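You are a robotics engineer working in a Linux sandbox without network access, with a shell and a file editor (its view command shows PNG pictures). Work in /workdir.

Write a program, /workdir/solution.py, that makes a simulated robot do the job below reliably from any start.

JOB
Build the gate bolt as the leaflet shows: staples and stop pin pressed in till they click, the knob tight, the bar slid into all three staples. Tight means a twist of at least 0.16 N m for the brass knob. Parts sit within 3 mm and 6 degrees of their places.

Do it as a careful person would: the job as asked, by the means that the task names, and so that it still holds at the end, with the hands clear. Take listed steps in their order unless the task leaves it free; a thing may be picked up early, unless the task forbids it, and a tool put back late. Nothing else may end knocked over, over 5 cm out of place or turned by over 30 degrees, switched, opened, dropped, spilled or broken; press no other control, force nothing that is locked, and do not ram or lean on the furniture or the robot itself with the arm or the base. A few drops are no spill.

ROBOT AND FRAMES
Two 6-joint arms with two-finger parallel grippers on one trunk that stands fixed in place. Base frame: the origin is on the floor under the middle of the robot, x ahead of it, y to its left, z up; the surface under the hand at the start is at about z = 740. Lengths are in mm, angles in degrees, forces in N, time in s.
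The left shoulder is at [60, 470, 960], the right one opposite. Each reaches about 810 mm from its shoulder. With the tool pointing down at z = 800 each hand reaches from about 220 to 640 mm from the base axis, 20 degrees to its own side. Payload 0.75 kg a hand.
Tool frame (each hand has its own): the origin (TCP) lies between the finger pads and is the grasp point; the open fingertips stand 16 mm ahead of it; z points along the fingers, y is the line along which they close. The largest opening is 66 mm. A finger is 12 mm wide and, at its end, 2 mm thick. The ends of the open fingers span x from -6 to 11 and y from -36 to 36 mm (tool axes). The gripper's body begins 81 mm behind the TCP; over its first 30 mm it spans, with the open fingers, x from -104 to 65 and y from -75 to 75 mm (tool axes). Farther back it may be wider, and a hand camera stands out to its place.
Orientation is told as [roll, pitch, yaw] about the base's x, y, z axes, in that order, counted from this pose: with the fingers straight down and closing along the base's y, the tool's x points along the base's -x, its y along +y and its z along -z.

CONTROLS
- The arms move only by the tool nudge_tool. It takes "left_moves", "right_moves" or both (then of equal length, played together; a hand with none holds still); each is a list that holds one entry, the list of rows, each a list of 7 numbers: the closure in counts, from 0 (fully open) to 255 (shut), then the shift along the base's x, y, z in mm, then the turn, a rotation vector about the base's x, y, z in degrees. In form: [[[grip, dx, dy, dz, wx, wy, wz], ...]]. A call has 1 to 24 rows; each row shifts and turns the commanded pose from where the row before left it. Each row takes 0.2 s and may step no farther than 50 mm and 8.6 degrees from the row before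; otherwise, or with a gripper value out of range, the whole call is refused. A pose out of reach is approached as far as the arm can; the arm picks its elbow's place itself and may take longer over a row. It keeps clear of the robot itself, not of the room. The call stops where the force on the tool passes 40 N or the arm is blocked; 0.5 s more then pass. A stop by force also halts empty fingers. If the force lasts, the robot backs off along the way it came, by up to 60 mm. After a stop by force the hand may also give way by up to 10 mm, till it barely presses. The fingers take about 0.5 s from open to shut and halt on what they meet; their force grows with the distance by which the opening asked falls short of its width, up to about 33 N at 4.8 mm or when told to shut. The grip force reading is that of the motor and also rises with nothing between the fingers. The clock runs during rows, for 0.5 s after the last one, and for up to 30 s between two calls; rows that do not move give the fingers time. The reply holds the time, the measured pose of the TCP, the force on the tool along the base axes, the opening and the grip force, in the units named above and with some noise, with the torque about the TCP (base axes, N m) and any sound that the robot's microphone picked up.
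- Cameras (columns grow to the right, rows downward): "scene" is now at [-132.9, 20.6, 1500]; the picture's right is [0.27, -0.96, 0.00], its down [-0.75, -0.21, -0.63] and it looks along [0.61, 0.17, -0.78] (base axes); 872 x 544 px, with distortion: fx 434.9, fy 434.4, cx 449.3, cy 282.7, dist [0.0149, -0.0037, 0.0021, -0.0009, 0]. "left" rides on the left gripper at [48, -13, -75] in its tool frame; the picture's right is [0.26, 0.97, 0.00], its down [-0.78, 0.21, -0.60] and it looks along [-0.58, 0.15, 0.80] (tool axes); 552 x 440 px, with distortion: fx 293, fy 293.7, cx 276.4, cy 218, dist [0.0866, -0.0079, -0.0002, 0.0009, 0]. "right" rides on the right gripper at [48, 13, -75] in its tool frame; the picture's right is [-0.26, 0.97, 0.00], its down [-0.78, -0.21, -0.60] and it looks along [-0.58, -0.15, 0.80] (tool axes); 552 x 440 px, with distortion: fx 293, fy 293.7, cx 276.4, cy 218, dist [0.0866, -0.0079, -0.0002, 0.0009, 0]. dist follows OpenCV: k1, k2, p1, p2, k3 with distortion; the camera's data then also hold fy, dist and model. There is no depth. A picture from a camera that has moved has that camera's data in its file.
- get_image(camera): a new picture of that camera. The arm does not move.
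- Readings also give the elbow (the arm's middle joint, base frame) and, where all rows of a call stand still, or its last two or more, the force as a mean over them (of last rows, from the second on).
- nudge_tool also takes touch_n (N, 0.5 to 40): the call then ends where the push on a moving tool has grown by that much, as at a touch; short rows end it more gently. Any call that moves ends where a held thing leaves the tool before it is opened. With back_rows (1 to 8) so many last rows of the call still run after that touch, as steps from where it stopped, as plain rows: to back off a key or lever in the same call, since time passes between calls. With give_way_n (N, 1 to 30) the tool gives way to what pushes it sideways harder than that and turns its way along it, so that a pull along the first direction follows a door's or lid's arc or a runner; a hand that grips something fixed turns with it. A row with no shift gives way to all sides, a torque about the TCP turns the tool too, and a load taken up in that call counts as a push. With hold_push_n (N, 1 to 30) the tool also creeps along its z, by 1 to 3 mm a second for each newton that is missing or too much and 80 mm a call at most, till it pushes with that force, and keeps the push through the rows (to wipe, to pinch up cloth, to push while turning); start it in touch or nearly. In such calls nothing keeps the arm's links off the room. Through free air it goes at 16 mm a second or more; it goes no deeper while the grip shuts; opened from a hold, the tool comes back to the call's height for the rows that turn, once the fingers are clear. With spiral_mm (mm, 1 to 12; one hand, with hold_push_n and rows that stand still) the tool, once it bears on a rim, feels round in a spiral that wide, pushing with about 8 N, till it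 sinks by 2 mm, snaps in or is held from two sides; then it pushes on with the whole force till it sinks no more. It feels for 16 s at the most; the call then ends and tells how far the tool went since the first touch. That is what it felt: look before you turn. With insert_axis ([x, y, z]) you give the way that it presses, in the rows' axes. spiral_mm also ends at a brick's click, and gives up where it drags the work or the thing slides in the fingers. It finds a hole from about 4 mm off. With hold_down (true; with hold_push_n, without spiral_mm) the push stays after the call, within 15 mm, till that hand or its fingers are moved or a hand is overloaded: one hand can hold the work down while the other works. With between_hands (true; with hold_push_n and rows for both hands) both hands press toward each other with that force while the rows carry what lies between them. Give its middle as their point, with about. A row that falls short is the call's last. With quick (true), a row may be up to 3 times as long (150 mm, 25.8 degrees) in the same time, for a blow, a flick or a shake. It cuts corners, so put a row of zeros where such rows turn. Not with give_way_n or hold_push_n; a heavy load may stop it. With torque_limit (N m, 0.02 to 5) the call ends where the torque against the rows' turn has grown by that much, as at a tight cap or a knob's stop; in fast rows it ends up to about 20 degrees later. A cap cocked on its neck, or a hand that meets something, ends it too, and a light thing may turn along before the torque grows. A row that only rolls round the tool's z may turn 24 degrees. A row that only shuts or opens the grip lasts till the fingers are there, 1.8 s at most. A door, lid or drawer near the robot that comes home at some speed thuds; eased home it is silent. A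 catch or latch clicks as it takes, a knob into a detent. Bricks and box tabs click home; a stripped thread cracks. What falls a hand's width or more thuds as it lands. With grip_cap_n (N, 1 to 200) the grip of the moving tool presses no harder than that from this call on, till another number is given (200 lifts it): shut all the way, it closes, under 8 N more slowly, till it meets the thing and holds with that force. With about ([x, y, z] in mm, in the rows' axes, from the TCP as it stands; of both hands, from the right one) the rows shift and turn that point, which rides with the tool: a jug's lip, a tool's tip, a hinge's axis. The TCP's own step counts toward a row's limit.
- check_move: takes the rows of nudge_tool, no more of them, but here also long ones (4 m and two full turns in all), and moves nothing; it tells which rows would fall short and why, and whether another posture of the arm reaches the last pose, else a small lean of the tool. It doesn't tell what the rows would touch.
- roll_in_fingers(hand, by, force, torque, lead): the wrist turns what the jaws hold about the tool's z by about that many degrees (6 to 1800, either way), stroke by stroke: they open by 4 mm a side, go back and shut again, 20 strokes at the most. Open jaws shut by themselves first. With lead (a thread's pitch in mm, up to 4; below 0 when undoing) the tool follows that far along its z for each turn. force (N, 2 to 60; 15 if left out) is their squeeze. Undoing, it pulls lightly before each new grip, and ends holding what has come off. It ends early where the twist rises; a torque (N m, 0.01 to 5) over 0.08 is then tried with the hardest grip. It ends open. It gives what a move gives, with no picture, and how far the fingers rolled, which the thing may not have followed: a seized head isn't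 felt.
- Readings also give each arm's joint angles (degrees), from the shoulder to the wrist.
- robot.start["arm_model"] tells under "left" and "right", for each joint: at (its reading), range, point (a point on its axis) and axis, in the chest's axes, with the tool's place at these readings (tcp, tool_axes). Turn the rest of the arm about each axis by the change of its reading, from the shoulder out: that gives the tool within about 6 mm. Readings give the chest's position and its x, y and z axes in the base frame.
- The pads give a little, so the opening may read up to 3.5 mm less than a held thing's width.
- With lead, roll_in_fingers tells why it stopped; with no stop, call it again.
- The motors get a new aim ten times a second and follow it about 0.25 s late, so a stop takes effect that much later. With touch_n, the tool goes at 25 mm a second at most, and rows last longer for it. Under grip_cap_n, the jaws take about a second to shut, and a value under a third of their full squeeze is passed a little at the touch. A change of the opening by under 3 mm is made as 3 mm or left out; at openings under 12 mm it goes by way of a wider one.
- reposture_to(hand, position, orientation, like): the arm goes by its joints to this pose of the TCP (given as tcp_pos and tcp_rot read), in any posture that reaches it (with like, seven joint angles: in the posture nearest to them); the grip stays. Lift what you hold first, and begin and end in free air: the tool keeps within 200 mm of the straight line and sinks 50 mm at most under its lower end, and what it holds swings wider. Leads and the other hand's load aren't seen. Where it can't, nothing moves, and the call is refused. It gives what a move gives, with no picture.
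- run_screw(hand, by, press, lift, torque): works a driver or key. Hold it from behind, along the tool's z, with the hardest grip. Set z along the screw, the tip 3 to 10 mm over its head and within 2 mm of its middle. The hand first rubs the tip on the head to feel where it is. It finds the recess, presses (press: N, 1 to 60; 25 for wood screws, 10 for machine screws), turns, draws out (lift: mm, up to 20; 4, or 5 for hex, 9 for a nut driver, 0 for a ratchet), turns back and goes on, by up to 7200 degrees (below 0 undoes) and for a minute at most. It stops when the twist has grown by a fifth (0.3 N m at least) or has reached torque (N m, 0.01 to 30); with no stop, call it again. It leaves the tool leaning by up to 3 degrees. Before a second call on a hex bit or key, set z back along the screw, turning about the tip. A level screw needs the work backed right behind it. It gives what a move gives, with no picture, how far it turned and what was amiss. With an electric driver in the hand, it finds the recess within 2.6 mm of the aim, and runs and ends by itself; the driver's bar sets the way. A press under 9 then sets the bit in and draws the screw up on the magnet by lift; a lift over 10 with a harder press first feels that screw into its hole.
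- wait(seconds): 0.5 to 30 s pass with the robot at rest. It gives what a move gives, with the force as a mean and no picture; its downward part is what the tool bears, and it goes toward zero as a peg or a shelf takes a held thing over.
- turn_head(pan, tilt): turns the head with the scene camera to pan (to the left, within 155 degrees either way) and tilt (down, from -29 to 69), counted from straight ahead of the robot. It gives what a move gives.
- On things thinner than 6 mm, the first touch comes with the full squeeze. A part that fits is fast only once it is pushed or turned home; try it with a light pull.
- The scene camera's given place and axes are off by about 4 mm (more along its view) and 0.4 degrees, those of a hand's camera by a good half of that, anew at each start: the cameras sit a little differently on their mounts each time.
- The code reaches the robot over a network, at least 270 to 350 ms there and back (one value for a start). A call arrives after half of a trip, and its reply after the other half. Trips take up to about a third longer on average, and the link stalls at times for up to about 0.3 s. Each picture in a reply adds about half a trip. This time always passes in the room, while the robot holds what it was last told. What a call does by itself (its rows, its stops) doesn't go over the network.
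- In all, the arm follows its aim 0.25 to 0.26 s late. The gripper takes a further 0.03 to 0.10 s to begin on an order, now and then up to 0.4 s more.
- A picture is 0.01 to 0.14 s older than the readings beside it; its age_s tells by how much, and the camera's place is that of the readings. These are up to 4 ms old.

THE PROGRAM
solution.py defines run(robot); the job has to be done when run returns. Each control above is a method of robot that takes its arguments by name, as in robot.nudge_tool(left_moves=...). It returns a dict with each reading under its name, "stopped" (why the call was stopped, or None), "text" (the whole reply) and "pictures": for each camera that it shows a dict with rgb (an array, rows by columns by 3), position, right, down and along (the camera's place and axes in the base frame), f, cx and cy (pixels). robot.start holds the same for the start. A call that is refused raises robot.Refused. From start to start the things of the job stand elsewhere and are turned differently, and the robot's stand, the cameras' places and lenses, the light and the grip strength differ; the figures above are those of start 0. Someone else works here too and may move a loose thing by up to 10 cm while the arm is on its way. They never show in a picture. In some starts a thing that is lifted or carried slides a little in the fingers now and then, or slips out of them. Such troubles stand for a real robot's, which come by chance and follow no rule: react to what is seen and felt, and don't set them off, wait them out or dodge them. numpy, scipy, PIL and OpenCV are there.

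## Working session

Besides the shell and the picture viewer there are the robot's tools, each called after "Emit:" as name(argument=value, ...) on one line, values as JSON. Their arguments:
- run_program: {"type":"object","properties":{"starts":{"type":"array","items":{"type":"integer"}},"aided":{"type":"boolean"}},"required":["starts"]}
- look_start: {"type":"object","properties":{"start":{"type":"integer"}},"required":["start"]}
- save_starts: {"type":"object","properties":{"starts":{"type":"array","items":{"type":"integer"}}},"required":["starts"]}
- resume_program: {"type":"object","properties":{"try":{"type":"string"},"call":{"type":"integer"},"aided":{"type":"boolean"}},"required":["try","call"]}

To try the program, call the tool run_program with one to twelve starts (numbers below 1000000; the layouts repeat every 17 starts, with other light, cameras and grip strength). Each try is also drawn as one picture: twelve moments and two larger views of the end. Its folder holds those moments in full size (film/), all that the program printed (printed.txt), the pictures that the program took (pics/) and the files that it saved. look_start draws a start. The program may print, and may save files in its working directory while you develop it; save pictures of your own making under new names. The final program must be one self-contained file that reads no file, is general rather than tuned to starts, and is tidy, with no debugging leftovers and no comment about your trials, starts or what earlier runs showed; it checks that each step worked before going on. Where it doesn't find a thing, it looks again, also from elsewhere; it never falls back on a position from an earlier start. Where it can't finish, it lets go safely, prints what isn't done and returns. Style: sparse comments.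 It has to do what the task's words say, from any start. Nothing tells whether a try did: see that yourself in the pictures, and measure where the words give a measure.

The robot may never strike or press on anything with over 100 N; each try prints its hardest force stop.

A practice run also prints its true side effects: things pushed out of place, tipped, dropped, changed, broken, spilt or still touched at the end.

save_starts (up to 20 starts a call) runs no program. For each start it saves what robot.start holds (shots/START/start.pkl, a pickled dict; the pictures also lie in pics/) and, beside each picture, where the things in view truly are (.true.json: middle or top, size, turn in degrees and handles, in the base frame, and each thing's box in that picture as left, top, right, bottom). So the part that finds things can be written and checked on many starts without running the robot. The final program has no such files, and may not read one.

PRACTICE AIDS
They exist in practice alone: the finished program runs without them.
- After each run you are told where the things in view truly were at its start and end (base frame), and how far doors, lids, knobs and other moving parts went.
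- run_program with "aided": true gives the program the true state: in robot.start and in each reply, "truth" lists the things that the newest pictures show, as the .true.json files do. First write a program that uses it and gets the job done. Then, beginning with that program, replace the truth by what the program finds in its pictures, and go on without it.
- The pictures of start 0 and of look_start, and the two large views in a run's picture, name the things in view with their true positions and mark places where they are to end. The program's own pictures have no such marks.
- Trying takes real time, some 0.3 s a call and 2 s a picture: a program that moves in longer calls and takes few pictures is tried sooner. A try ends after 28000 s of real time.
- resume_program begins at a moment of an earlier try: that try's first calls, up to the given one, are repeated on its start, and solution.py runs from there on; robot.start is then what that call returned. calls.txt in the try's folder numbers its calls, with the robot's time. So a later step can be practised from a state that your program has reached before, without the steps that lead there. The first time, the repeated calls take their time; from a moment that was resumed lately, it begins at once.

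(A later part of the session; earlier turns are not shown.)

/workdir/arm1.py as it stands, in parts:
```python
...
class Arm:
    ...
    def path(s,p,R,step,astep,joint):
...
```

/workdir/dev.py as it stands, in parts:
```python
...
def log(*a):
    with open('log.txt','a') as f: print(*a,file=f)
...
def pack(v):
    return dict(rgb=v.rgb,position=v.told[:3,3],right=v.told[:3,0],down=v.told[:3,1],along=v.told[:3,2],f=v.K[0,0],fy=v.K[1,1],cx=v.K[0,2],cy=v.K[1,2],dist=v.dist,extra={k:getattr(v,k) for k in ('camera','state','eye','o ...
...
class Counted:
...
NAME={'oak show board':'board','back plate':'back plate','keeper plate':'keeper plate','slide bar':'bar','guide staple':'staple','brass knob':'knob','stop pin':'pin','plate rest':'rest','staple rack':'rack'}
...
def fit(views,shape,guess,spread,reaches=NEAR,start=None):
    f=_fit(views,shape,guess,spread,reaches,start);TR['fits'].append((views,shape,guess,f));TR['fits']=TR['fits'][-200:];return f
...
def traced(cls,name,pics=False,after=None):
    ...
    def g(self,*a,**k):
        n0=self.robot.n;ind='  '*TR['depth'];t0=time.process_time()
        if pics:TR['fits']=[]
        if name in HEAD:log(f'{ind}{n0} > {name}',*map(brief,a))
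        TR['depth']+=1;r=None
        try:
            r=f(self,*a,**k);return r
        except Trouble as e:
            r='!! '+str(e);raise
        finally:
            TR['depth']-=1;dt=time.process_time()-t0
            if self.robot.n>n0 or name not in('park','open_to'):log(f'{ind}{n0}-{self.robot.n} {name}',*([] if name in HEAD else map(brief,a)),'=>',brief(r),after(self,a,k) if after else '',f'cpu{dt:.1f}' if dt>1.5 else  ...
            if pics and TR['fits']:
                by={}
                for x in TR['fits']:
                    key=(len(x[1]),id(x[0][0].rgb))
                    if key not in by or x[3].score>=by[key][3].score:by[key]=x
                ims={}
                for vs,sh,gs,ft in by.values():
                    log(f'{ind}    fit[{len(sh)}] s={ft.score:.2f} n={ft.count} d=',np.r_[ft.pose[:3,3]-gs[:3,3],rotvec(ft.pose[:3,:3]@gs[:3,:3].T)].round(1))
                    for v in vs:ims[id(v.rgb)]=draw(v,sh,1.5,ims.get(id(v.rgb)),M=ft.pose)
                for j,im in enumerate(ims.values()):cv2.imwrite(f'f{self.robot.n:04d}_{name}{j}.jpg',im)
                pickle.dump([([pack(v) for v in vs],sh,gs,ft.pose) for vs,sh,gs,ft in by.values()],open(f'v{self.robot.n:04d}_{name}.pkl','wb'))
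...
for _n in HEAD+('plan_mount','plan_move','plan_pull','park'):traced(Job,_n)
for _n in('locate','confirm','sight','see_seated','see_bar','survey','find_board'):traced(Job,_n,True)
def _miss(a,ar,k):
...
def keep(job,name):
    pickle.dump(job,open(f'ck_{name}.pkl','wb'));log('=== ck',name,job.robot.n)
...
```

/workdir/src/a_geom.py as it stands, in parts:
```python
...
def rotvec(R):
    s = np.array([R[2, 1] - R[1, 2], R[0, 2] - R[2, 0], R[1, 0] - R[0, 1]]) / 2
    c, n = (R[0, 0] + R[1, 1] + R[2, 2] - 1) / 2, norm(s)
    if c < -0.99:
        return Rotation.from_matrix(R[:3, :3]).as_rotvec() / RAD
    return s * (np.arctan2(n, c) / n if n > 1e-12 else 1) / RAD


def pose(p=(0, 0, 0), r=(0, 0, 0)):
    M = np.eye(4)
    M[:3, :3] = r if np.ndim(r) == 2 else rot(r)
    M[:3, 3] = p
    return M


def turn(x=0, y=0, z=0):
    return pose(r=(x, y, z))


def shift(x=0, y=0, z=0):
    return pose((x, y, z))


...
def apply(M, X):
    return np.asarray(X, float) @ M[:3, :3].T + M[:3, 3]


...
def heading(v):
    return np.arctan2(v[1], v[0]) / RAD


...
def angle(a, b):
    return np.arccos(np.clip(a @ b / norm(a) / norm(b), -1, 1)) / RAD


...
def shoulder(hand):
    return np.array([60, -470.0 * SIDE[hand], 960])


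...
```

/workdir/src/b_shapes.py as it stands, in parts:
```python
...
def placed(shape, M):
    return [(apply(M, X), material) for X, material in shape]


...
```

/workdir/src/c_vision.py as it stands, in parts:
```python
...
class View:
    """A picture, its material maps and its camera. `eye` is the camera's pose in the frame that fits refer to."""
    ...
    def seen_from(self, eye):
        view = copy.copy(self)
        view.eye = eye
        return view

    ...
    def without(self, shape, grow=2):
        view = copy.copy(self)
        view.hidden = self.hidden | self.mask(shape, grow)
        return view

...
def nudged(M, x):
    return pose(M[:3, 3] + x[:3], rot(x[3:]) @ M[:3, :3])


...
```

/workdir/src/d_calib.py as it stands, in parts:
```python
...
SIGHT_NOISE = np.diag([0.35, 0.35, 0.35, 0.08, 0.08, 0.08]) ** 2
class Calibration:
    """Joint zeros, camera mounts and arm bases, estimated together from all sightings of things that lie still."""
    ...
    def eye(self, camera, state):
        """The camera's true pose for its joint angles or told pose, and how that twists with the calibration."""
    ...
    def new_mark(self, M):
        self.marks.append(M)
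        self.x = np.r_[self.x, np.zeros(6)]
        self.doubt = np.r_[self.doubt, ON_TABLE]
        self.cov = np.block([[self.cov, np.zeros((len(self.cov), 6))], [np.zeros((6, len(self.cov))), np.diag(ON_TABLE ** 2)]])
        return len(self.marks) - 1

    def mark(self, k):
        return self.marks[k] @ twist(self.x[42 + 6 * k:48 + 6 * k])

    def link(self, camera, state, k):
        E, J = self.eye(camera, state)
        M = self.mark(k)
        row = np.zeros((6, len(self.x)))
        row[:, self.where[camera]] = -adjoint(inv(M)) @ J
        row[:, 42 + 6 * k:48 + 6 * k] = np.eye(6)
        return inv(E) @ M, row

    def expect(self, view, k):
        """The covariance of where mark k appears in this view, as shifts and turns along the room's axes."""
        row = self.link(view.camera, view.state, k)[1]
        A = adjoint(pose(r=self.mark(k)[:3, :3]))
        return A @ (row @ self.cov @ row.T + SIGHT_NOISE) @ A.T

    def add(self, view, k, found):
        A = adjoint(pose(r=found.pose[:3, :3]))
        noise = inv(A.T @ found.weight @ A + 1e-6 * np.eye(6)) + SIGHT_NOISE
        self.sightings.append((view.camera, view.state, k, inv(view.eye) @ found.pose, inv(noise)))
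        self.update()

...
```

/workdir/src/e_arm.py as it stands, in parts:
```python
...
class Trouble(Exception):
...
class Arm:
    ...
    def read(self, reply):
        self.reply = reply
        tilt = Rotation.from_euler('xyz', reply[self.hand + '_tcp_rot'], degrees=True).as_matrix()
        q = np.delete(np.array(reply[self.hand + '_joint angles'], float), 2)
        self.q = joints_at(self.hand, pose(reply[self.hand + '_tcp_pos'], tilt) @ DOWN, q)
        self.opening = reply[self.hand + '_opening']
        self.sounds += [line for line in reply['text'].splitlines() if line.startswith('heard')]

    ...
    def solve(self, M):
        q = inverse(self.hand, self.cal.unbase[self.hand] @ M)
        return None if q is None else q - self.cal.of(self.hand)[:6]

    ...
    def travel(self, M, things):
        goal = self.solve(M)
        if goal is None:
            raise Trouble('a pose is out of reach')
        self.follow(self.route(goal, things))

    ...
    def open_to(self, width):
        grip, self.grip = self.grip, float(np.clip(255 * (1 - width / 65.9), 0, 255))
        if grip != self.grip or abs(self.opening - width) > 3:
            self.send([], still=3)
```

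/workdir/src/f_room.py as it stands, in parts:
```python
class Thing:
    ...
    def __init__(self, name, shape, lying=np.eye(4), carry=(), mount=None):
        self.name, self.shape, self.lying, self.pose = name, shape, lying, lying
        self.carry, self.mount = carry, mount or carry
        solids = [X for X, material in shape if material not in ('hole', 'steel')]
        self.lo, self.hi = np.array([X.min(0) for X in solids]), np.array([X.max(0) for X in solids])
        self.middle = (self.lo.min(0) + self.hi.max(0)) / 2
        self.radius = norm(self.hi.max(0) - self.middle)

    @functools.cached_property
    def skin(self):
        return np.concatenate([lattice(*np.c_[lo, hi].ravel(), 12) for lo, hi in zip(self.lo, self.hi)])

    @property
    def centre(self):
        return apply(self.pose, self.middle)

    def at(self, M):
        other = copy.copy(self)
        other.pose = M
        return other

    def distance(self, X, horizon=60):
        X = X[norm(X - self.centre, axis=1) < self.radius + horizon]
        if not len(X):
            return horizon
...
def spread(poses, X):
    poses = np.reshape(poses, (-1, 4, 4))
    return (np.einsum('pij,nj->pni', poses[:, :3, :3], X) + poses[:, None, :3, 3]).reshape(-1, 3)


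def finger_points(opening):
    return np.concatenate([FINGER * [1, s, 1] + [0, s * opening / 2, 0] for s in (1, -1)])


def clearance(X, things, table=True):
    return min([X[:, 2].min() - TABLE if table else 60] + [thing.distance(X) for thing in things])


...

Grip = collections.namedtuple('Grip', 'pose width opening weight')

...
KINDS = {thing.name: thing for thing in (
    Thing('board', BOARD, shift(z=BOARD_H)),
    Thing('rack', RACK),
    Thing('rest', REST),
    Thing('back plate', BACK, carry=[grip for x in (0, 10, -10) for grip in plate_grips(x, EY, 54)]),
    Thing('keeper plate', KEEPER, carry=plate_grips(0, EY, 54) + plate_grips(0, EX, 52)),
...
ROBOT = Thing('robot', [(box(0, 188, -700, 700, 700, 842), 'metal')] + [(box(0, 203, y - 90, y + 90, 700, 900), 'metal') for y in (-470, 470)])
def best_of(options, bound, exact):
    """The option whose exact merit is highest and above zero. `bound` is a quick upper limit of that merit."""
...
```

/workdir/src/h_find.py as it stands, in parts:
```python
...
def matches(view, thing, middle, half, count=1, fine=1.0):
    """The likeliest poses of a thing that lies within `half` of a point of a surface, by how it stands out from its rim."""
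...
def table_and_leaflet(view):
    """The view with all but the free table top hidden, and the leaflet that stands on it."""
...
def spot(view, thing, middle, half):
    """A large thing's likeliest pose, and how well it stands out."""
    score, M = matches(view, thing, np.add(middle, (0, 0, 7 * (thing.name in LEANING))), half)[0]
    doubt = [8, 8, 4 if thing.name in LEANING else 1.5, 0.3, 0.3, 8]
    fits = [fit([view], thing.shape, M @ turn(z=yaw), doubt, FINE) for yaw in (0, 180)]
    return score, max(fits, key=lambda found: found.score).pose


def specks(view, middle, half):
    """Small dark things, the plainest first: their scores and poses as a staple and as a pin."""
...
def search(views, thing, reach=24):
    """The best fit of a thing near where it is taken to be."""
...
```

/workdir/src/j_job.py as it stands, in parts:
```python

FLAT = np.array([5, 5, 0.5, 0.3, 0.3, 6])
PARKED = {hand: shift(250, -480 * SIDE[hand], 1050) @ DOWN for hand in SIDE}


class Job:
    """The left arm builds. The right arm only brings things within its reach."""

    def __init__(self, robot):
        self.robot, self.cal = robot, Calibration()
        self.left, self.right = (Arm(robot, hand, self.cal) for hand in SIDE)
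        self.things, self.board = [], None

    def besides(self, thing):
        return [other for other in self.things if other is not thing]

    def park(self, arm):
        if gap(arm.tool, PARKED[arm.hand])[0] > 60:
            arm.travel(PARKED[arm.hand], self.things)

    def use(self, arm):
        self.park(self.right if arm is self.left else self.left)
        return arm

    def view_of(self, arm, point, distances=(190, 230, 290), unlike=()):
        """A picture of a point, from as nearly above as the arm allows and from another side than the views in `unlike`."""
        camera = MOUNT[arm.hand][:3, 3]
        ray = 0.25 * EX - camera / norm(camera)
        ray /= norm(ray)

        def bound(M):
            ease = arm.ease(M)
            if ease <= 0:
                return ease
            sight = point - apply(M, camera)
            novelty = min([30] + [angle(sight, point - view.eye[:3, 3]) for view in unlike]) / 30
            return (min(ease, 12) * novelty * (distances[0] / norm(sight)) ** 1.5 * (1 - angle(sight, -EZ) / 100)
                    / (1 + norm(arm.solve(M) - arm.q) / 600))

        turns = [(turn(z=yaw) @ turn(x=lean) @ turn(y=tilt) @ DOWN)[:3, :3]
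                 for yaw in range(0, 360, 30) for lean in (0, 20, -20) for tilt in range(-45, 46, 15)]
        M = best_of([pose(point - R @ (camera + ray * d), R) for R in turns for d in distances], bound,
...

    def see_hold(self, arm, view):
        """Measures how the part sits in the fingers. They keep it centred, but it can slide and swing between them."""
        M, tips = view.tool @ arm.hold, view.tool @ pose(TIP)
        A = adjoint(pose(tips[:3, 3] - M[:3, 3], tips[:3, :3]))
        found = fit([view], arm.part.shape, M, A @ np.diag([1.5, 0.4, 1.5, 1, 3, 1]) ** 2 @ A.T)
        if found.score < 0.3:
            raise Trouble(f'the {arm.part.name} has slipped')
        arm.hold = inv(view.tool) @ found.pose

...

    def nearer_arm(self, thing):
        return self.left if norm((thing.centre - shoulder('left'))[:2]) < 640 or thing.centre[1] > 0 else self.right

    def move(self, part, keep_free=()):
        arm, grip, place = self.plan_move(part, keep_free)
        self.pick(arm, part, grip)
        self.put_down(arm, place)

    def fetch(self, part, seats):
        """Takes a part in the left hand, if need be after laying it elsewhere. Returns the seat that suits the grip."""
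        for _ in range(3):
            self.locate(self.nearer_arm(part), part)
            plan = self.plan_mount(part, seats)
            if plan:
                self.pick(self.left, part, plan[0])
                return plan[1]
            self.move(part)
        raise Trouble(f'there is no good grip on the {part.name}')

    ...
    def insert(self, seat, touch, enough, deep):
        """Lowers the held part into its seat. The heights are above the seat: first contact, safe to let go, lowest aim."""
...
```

```bash
cd /workdir && cp -r src src_c4 && python - <<'E'
s=open('src/j_job.py').read()
a=s.index('    def see_hold(')
head='''

FLAT = np.array([5, 5, 0.5, 0.3, 0.3, 6])
PARKED = {hand: shift(250, -480 * SIDE[hand], 1050) @ DOWN for hand in SIDE}
MIDDLE, HALF = np.array([470, 50, TABLE]), (220, 680)


class Survey:
    """Keeps track of where everything is."""

    def __init__(self, robot):
        self.robot, self.cal, self.random = robot, Calibration(), np.random.default_rng(0)
        self.arms = self.left, self.right = [Arm(robot, hand, self.cal) for hand in SIDE]
        self.things, self.board = [ROBOT], None

    def named(self, name):
        return [thing for thing in self.things if thing.name == name]

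    def besides(self, thing):
        return [other for other in self.things if other is not thing]

    def park(self, arm):
        if gap(arm.tool, PARKED[arm.hand])[0] > 60:
            arm.travel(PARKED[arm.hand], self.things)

    def use(self, arm):
        self.park(self.right if arm is self.left else self.left)
        return arm

    def nearer_arm(self, point):
        return self.left if norm((point - shoulder('left'))[:2]) < 640 or point[1] > 0 else self.right

    def overview(self):
        for arm in self.arms:
            self.park(arm)
        view = View(self.robot.get_image(camera='scene')['pictures']['scene'])
        view.camera, view.state, view.eye = 'scene', view.told, self.cal.eye('scene', view.told)[0]
        return view

    def headroom(self, M):
        X = spread(M, np.r_[BODY, finger_points(66)])
        return min(clearance(X, self.things) - 30, X[:, 2].min() - TABLE - 55)

    def look_from(self, arm, M):
        if M is None:
            raise Trouble('there is no place to look from')
        self.use(arm).open_to(66)
        arm.travel(M, self.things)
        return arm.look()

    def view_of(self, arm, point, distances=(190, 230, 290, 360), unlike=()):
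        """A picture of a point, from as nearly above as the arm allows and from another side than the views in `unlike`."""
        def bound(M):
            ease = arm.ease(M)
            if ease <= 0:
                return ease
            sight = point - apply(M, MOUNT[arm.hand][:3, 3])
            novelty = min([30] + [angle(sight, point - view.eye[:3, 3]) for view in unlike]) / 30
            return (min(ease, 12) * novelty * (distances[0] / norm(sight)) ** 1.5 * (1 - angle(sight, -EZ) / 100)
                    / (1 + norm(arm.solve(M) - arm.q) / 600))

        poses = [aimed(arm.hand, point, d, yaw, lean, tilt)
                 for yaw in range(0, 360, 30) for lean in (0, 20, -20) for tilt in range(-45, 46, 15) for d in distances]
        return self.look_from(arm, best_of(poses, bound, self.headroom))

    def telling_view(self, arm, things):
        """The view of one of the things that tells most about the arm's errors, and how much that is."""
        options = []
        for _ in range(900):
            thing = things[self.random.integers(len(things))]
            x, distance, *angles = self.random.uniform((-60, 170, -180, -30, -55), (60, 340, 180, 30, 55))
            point = apply(thing.pose, thing.middle + x * EX)
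            M = aimed(arm.hand, point, distance, *angles)
            if arm.ease(M) > 8 and angle(point - apply(M, MOUNT[arm.hand][:3, 3]), -EZ) < 55:
                options.append((self.cal.surprise(arm.hand, arm.solve(M), thing.mark) * (1 - distance / 1000), thing, M))
        return best_of(options, lambda option: option[0], lambda option: 100 * self.headroom(option[2]))

    def sight_mark(self, view, thing):
        """Fits a thing in a view whose camera is still in doubt, and learns from it."""
        guess = thing.pose if thing.mark is None else self.cal.mark(thing.mark)
        if thing.mark is None:
            starts = [M @ turn(z=yaw) for M in (matches(view, thing, [*guess[:2, 3], TABLE], (70, 70))[0][1], guess) for yaw in (0, 180)]
            doubt = np.diag([10, 10, 6, 2, 2, 3]) ** 2
        else:
            starts, doubt = [guess], self.cal.expect(view, thing.mark)
        fits = []
        while len(fits) < 20 and (not fits or len(fits) % len(starts) or max(found.score for found in fits) < 0.82):
            M = starts[len(fits) % len(starts)]
            start = nudged(M, self.random.multivariate_normal(np.zeros(6), doubt) * (len(fits) >= len(starts)))
            fits.append(fit([view], thing.shape, M, [30, 30, 30, 8, 8, 8], WIDE if len(fits) or doubt[0, 0] > 9 else NEAR, start))
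        found = max(fits, key=lambda found: found.score)
        if found.score < 0.7 or found.count < 90:
            return False
        if thing.mark is None:
            thing.mark = self.cal.new_mark(pose((*found.pose[:2, 3], TABLE), (0, 0, heading(found.pose[:, 0]))) @ thing.lying)
        else:
            miss = np.r_[found.pose[:3, 3] - guess[:3, 3], rotvec(found.pose[:3, :3] @ guess[:3, :3].T)]
            if miss @ solve(doubt + inv(found.weight + 1e-6 * np.eye(6)), miss) > 70:
                return False
        self.cal.add(view, thing.mark, found)
        thing.pose = self.cal.mark(thing.mark)
        return True

    def calibrate(self, arm, things, count):
        for thing in things:
            views = []
            while thing.mark is None:
                if len(views) == 3:
                    raise Trouble(f'the {thing.name} is not where it was')
                views.append(self.view_of(arm, thing.centre, (290, 340, 400), views))
                self.sight_mark(views[-1], thing)
        misses = 0
        while count:
            choice = self.telling_view(arm, things)
            if choice is None or misses == 3:
                raise Trouble(f'the {arm.hand} camera does not see the {things[0].name} as expected')
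            seen = self.sight_mark(self.look_from(arm, choice[2]), choice[1])
            count, misses = count - seen, 0 if seen else misses + 1
        for thing in things:
            thing.pose = self.cal.mark(thing.mark)

    def lay_out(self, view):
        """Takes the larger things from the scene camera's view. Returns that view with them hidden."""
        view, leaflet = table_and_leaflet(view)
        self.things = [ROBOT, leaflet] + [thing for thing in self.things if thing.mark is not None]
        for name in ('board', 'rack', 'rest', 'back plate', 'bar', 'keeper plate', 'knob'):
            if not self.named(name):
                self.things.append(KINDS[name].at(spot(view, KINDS[name], MIDDLE, HALF)[1]))
            if name != 'rest':
                view = view.without(self.named(name)[0].solid, 4)
        self.board = self.named('board')[0]
        return view.without(self.named('rest')[0].solid)

    def survey(self):
        self.robot.turn_head(pan=5, tilt=55)
        self.cal.__init__()
        self.things = [ROBOT]
        self.lay_out(self.overview())
        rack = self.named('rack')[0]
        self.calibrate(self.left, [self.board], 6)
        self.calibrate(self.right, [rack, self.board], 7)
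        view = self.overview()
        for thing in (self.board, rack):
            self.sight_mark(view, thing)
        return self.lay_out(view.seen_from(self.cal.eye('scene', view.told)[0]))

    def locate(self, arm, thing):
        views = [self.view_of(arm, thing.centre)]
        if thing.name in LEANING:
            views.append(self.view_of(arm, thing.centre, unlike=views))
        found = search(views, thing)
        if found.score < 0.3:
            raise Trouble(f'the {thing.name} is not where it was')
        thing.pose = found.pose

    def confirm(self, view, thing, least=0.3):
        found = fit([view], thing.shape, thing.pose, FLAT)
        if found.score < least:
            raise Trouble(f'the {thing.name} has moved')
        thing.pose = found.pose

    def see_board(self, view):
        found = fit([view], self.board.shape, self.board.pose, [2, 2, 0.6, 0.15, 0.15, 0.6])
        if found.score < 0.4:
            raise Trouble('the board has moved')
        self.board.pose = found.pose
'''
open('src/i_survey.py','w').write(head)
body=s[a:]
i=body.index('    def nearer_arm');j=body.index('    def move(')
body=body[:i]+body[j:]
body=body.replace('self.nearer_arm(part)','self.nearer_arm(part.centre)')
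open('src/j_job.py','w').write('''

class Job(Survey):
    """The left arm builds. The right arm only brings things within its reach."""

'''+body)
s=open('src/f_room.py').read()
s=s.replace("self.carry, self.mount = carry, mount or carry","self.carry, self.mount, self.mark = carry, mount or carry, None")
s=s.replace('''    def at(self, M):''','''    @property
    def solid(self):
        return placed(self.shape, self.pose)

    def at(self, M):''')
s=s.replace('''Grip = collections''','''def aimed(hand, point, distance, yaw, lean, tilt):
    """The tool's pose at which its camera sees a point just beyond the fingertips."""
    camera = MOUNT[hand][:3, 3]
    ray = 0.25 * EX - camera / norm(camera)
    R = rot(yaw * EZ) @ rot(lean * EX) @ rot(tilt * EY) @ DOWN[:3, :3]
    return pose(point - R @ (camera + ray * distance / norm(ray)), R)


Grip = collections''',1)
open('src/f_room.py','w').write(s)
s=open('src/d_calib.py').read()
s=s.replace('''    def add(self, view''','''    def surprise(self, camera, state, k):
        row = self.link(camera, state, k)[1]
        return np.linalg.slogdet(np.eye(6) + solve(SIGHT_NOISE, row @ self.cov @ row.T))[1]

    def add(self, view''')
open('src/d_calib.py','w').write(s)
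s=open('dev.py').read()
s=s.replace("for _n in('locate','confirm','sight','see_seated','see_bar','survey','find_board')","for _n in('locate','confirm','sight','see_seated','see_bar','sight_mark','find_board')")
s=s.replace("key=(len(x[1]),id(x[0][0].rgb))","key=(len(x[1]),id(x[0][0].rgb))")
s=s.replace("log(f'{ind}    fit[{len(sh)}] s=","log(f'{ind}    fit[{len(sh)}]x{len(TR[\"fits\"])} s=")
open('dev.py','w').write(s)
E
cat > solution.py <<'E'
import sys;sys.path.insert(0,'/workdir')
from dev import *
def run(robot):
    job=Job(Counted(robot));out=[];T={}
    def note():
        for t in job.robot.truth:
            T[(t['name'],round(t['centre'][0]/8),round(t['centre'][1]/8))]=t
    def look(tag,p,d=(190,230,290,360),unlike=()):
        v=job.view_of(job.nearer_arm(p),p,d,unlike);out.append((tag,p,pack(v),job.robot.truth));return v
    try:
        free=job.survey();log('cal',job.cal.x[:42].round(1));keep(job,'cal');out.append(('scene',None,pack(free),job.robot.truth))
        for t in job.things[2:]:
            log(t.name,t.centre.round(1),round(heading(t.pose[:,0])),[(u['centre'],u['yaw'],u['tilt']) for u in job.robot.truth if NAME.get(u['name'])==t.name])
        for t in job.things[2:]:
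            if t.name in LEANING:v=look(t.name,t.centre);look(t.name,t.centre,unlike=[v])
            if t.name=='knob':look(t.name,t.centre)
        for g in specks(free,MIDDLE,HALF)[:6]:look('speck',next(iter(g.values()))[1].centre)
        r=job.named('rack')[0]
        for y in(-70,70):look('scan',np.r_[r.centre[:2]+[70,y],TABLE],(280,330))
    except Trouble as e:log('TROUBLE',e);print(e)
    pickle.dump((job.things,out),open('data.pkl','wb'))
E
```

```text
(no output)
```

Emit:
run_program(starts=[16,9], aided=true)

```text
start 16: the program ran to its end; ended at 256 s after 90 calls; force stops 0; side effects: none; picture: runs/033_start16/film.png
truly, at the start (base frame, mm): oak show board middle [590.0, -94.0, 758.0], turned 107.0 degrees; back plate middle [507.0, 357.0, 756.0], turned 96.0 degrees; keeper plate middle [503.0, 173.0, 756.0], turned -54.0 degrees; slide bar middle [326.0, 74.0, 746.0], turned -108.0 degrees; guide staple middle [448.0, -44.0, 747.0], turned -85.0 degrees; guide staple middle [308.0, -97.0, 747.0], turned 122.0 degrees; guide staple middle [569.0, -315.0, 747.0], turned -81.0 degrees; brass knob middle [383.0, -130.0, 753.0], turned 22.0 degrees; stop pin middle [467.0, -168.0, 748.0], turned -15.0 degrees; staple rack middle [353.0, -271.0, 752.0], turned -93.0 degrees; plate rest middle [507.0, 240.0, 747.0], turned -71.0 degrees
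truly, at the end (base frame, mm): oak show board middle [590.0, -94.0, 758.0], turned 107.0 degrees; back plate middle [507.0, 357.0, 756.0], turned 96.0 degrees; keeper plate middle [503.0, 173.0, 756.0], turned -54.0 degrees; slide bar middle [326.0, 74.0, 746.0], turned -108.0 degrees; guide staple middle [448.0, -44.0, 747.0], turned -85.0 degrees; guide staple middle [308.0, -97.0, 747.0], turned 122.0 degrees; guide staple middle [569.0, -315.0, 747.0], turned -81.0 degrees; brass knob middle [383.0, -130.0, 753.0], turned 22.0 degrees; stop pin middle [467.0, -168.0, 748.0], turned -15.0 degrees; staple rack middle [353.0, -271.0, 752.0], turned -93.0 degrees; leaflet middle [821.0, -84.0, 873.0], turned -95.0 degrees

start 9: the program ran to its end; ended at 245 s after 85 calls; force stops 0; side effects: none; picture: runs/033_start9/film.png
truly, at the start (base frame, mm): oak show board middle [546.0, 180.0, 758.0], turned -101.0 degrees; back plate middle [515.0, 557.0, 756.0], turned 31.0 degrees; keeper plate middle [403.0, 259.0, 742.0], turned 103.0 degrees; slide bar middle [467.0, 371.0, 749.0], turned -4.0 degrees; guide staple middle [317.0, -200.0, 747.0], turned 2.0 degrees; guide staple middle [315.0, 146.0, 747.0], turned 152.0 degrees; guide staple middle [410.0, 146.0, 747.0], turned -149.0 degrees; brass knob middle [384.0, -266.0, 753.0], turned 119.0 degrees; stop pin middle [462.0, -213.0, 748.0], turned -77.0 degrees; staple rack middle [370.0, -80.0, 752.0], turned -90.0 degrees; plate rest middle [460.0, 500.0, 747.0], turned -93.0 degrees
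truly, at the end (base frame, mm): oak show board middle [546.0, 180.0, 758.0], turned -101.0 degrees; back plate middle [515.0, 557.0, 756.0], turned 31.0 degrees; keeper plate middle [403.0, 259.0, 742.0], turned 103.0 degrees; slide bar middle [467.0, 371.0, 749.0], turned -4.0 degrees; guide staple middle [317.0, -200.0, 747.0], turned 2.0 degrees; guide staple middle [315.0, 146.0, 747.0], turned 152.0 degrees; guide staple middle [410.0, 146.0, 747.0], turned -149.0 degrees; brass knob middle [384.0, -266.0, 753.0], turned 119.0 degrees; stop pin middle [462.0, -213.0, 748.0], turned -77.0 degrees; staple rack middle [370.0, -80.0, 752.0], turned -90.0 degrees
```

```bash
cd /workdir && W=200 ./L 033 'travel|send|open_to|settle' | sed 's/\.0,/,/g; s/sight_mark View//' | tail -110
```

```text
4 > calibrate left 6
  6-6  board[587 -95 759] => True 
      fit[16]x4 s=0.89 n=244 d= [ 1. 9.6 -3.5 0.7 -0.8 1.5]
  10-10  board[579 -98 759] => True 
      fit[16]x1 s=0.98 n=215 d= [ -8.2 -11.5 5.8 -1.7 -0.7 -1.8]
  13-13  board[580 -99 759] => True 
      fit[16]x1 s=0.97 n=289 d= [ 1.6 -0. 0.6 0.1 0.2 0. ]
  16-16  board[580 -99 759] => True 
      fit[16]x1 s=0.91 n=299 d= [-0. -0.2 -0.4 0.1 0.1 -0.1]
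  19-19  board[580 -99 759] => True 
      fit[16]x1 s=0.96 n=266 d= [ 0.3 0.1 0.6 -0.1 0.3 -0.1]
  22-22  board[579 -99 759] => True 
      fit[16]x1 s=0.99 n=298 d= [-0.5 0.4 -0.2 -0.1 -0.2 0. ]
  25-25  board[580 -99 759] => True 
      fit[16]x1 s=0.95 n=283 d= [ 0.3 0.4 0.2 -0.1 0.2 -0. ]
4-25 calibrate cpu2.2
25 > calibrate right (rack[ 350 -281 752],board[580 -99 759]) 7
  28-28  rack[ 352 -274 752] => True 
      fit[9]x4 s=0.99 n=169 d= [ 1.6 14.1 -0.3 1.1 0.1 0.5]
  30-30  board[588 -91 759] => True 
      fit[16]x1 s=0.92 n=201 d= [13.2 0.9 0.8 -0.4 -0.3 1. ]
  34-34  rack[ 351 -271 752] => True 
      fit[9]x1 s=1.00 n=229 d= [ 1.3 -3.2 -0.1 -0.2 -0. -0.1]
  36-36  board[588 -91 759] => True 
      fit[16]x1 s=0.98 n=201 d= [ 0.6 0.5 0.6 -0.2 -0.2 -0.1]
  40-40  rack[ 351 -271 752] => True 
      fit[9]x1 s=1.00 n=211 d= [-0.2 0.1 0.5 -0.1 0.1 0. ]
  43-43  rack[ 351 -271 752] => True 
      fit[9]x1 s=1.00 n=148 d= [ 0.1 0.5 -0.5 0. 0.2 0.1]
  45-45  board[588 -91 759] => True 
      fit[16]x1 s=0.98 n=215 d= [-0.1 0.4 -0.2 0. 0.1 0. ]
  47-47  rack[ 351 -271 752] => True 
      fit[9]x1 s=0.97 n=156 d= [ 0.4 0. -0.5 0.1 -0.1 -0.1]
25-47 calibrate cpu3.3
50-50  board[587 -93 759] => True 
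    fit[16]x1 s=0.90 n=212 d= [ -3.9 -10.4 5.6 -0.2 0.4 -0.6]
50-50  rack[ 351 -272 752] => True 
    fit[9]x1 s=0.98 n=136 d= [-3.8 -8. 4.9 -0.4 0.6 -0.7]
cal [-0.7 -0.3 0.4 1.9 1.2 -1.8 -0.4 -2.7 -0.1 -0. 0. 0.1 1.2 0. -0. -0.2 0.1 0.1 0.5 0. -0.2 -0.8 -0. 0.9 -0.5 0.9 -1.5 -0.1 -0. 0. -1. -0.8 -0.1
  0. 0.1 0. -1.4 1.1 5.2 0. -0.4 -0.3]
=== ck cal 50
board [587.4 -92.8 759. ] 107 [([590, -94, 758.0], 107, 0)]
rack [ 350.9 -271.5 751.9] -93 [([353, -271, 752.0], -93, 0)]
rest [504. 241.6 747. ] -71 []
back plate [509.7 361.3 749.3] -74 [([507, 357, 756.0], 96, 10)]
bar [318.7 73.1 752.4] -108 [([326, 74, 746.0], -108, 0)]
keeper plate [506.1 175.5 749.9] 126 [([503, 173, 756.0], -54, 0)]
knob [ 370.5 -138.9 752.9] -78 [([383, -130, 753.0], 22, 90)]
4 > calibrate left 6
  6-6  board[548 190 759] => True 
      fit[16]x4 s=0.94 n=206 d= [-2.5 4.6 9. -4.2 1. -3.5]
  9-9  board[551 192 759] => True 
      fit[16]x7 s=0.82 n=226 d= [ 4.9 4. 1. -0.1 -0. 0. ]
  12-12  board[551 192 759] => True 
      fit[16]x1 s=0.98 n=261 d= [-0.8 0.3 -0.2 0.2 -0.1 0.1]
  15-15  board[550 193 759] => True 
      fit[16]x1 s=0.96 n=188 d= [-1.3 0.8 -0.5 -0.1 0.2 -0.1]
  17-17  board[550 193 759] => True 
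      fit[16]x1 s=0.91 n=222 d= [ 1.4 -0.5 -0.6 -0.2 -0.1 -0.2]
  20-20  board[550 193 759] => True 
      fit[16]x1 s=0.95 n=302 d= [ 0.2 0.2 -0.2 -0.1 0.1 0. ]
  24-24  board[550 193 759] => True 
      fit[16]x1 s=0.97 n=193 d= [-0.1 -0.4 -0.6 -0. -0.2 0. ]
4-24 calibrate cpu2.9
24 > calibrate right (rack[376 -79 752],board[550 193 759]) 7
  27-27  rack[372 -86 752] => True 
      fit[9]x4 s=1.00 n=180 d= [-6.8 8. 5.5 2.4 0.4 1.3]
  30-30  board[545 182 759] => True 
      fit[16]x1 s=0.97 n=285 d= [ 0.7 -22.6 -2.5 -1.9 -0.8 -0.2]
  32-32  rack[369 -79 752] => True 
      fit[9]x1 s=0.97 n=174 d= [-2.4 0.2 0.7 0.2 0.2 -0.3]
  35-35  rack[369 -78 752] => True 
      fit[9]x1 s=0.99 n=177 d= [ 0.2 1.8 0.5 0. 0.2 -0. ]
  37-37  rack[369 -79 752] => True 
      fit[9]x1 s=1.00 n=151 d= [ 0.3 -0.3 0.7 0.1 -0.1 -0. ]
  39-39  board[544 181 759] => True 
      fit[16]x1 s=0.92 n=296 d= [ 0.2 -0.1 -0.2 0.1 -0. -0. ]
  41-41  rack[368 -79 752] => True 
      fit[9]x1 s=0.98 n=171 d= [-0.5 -0.1 -0.6 -0.1 0.1 -0.1]
  44-44  rack[369 -79 752] => True 
      fit[9]x1 s=1.00 n=242 d= [ 0.4 -0.2 0.2 -0.1 -0.1 -0. ]
24-44 calibrate cpu3.1
47-47  board[545 182 759] => True 
    fit[16]x1 s=0.85 n=203 d= [ 8.6 1.2 -4.1 -0.1 -0. 0.2]
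47-47  rack[369 -79 752] => True 
    fit[9]x1 s=0.99 n=124 d= [ 9.7 -0.3 -3.7 -0. -0.1 0.2]
cal [ 1.2 -0.2 0.4 -4.1 0.1 0.3 0.9 2.4 0.8 -0.2 -0.1 -0.1 0.2 -1.7 -1.1 0.2 -0.1 -0.1 0.7 -0. 0.4 -1.9 -0.2 3. -0.6 -0.6 -0.5 0.1 0.1 0.1 1.4 1.7 -0.
 -0.1 -0.2 0.1 -0.3 2.1 -7.6 -0.2 -0. 0.3]
=== ck cal 47
board [544.9 181.6 758.9] -101 [([546, 180, 758.0], -101, 0)]
rack [369.4 -78.7 752. ] -90 []
rest [457.9 500.8 746.9] 87 [([460, 500, 747.0], -93, 0)]
back plate [518.6 563.5 750.1] -149 [([515, 557, 756.0], 31, 0)]
bar [462.2 374.5 753.1] -4 [([467, 371, 749.0], -4, 90)]
keeper plate [397.5 258.2 749.4] -78 [([403, 259, 742.0], 103, 0)]
knob [ 384.1 -262.9 753. ] 136 [([384, -266, 753.0], 119, 90)]
```

```bash
cd /workdir; ls runs | tail -3
```

```text
032_start0
033_start16
033_start9
```

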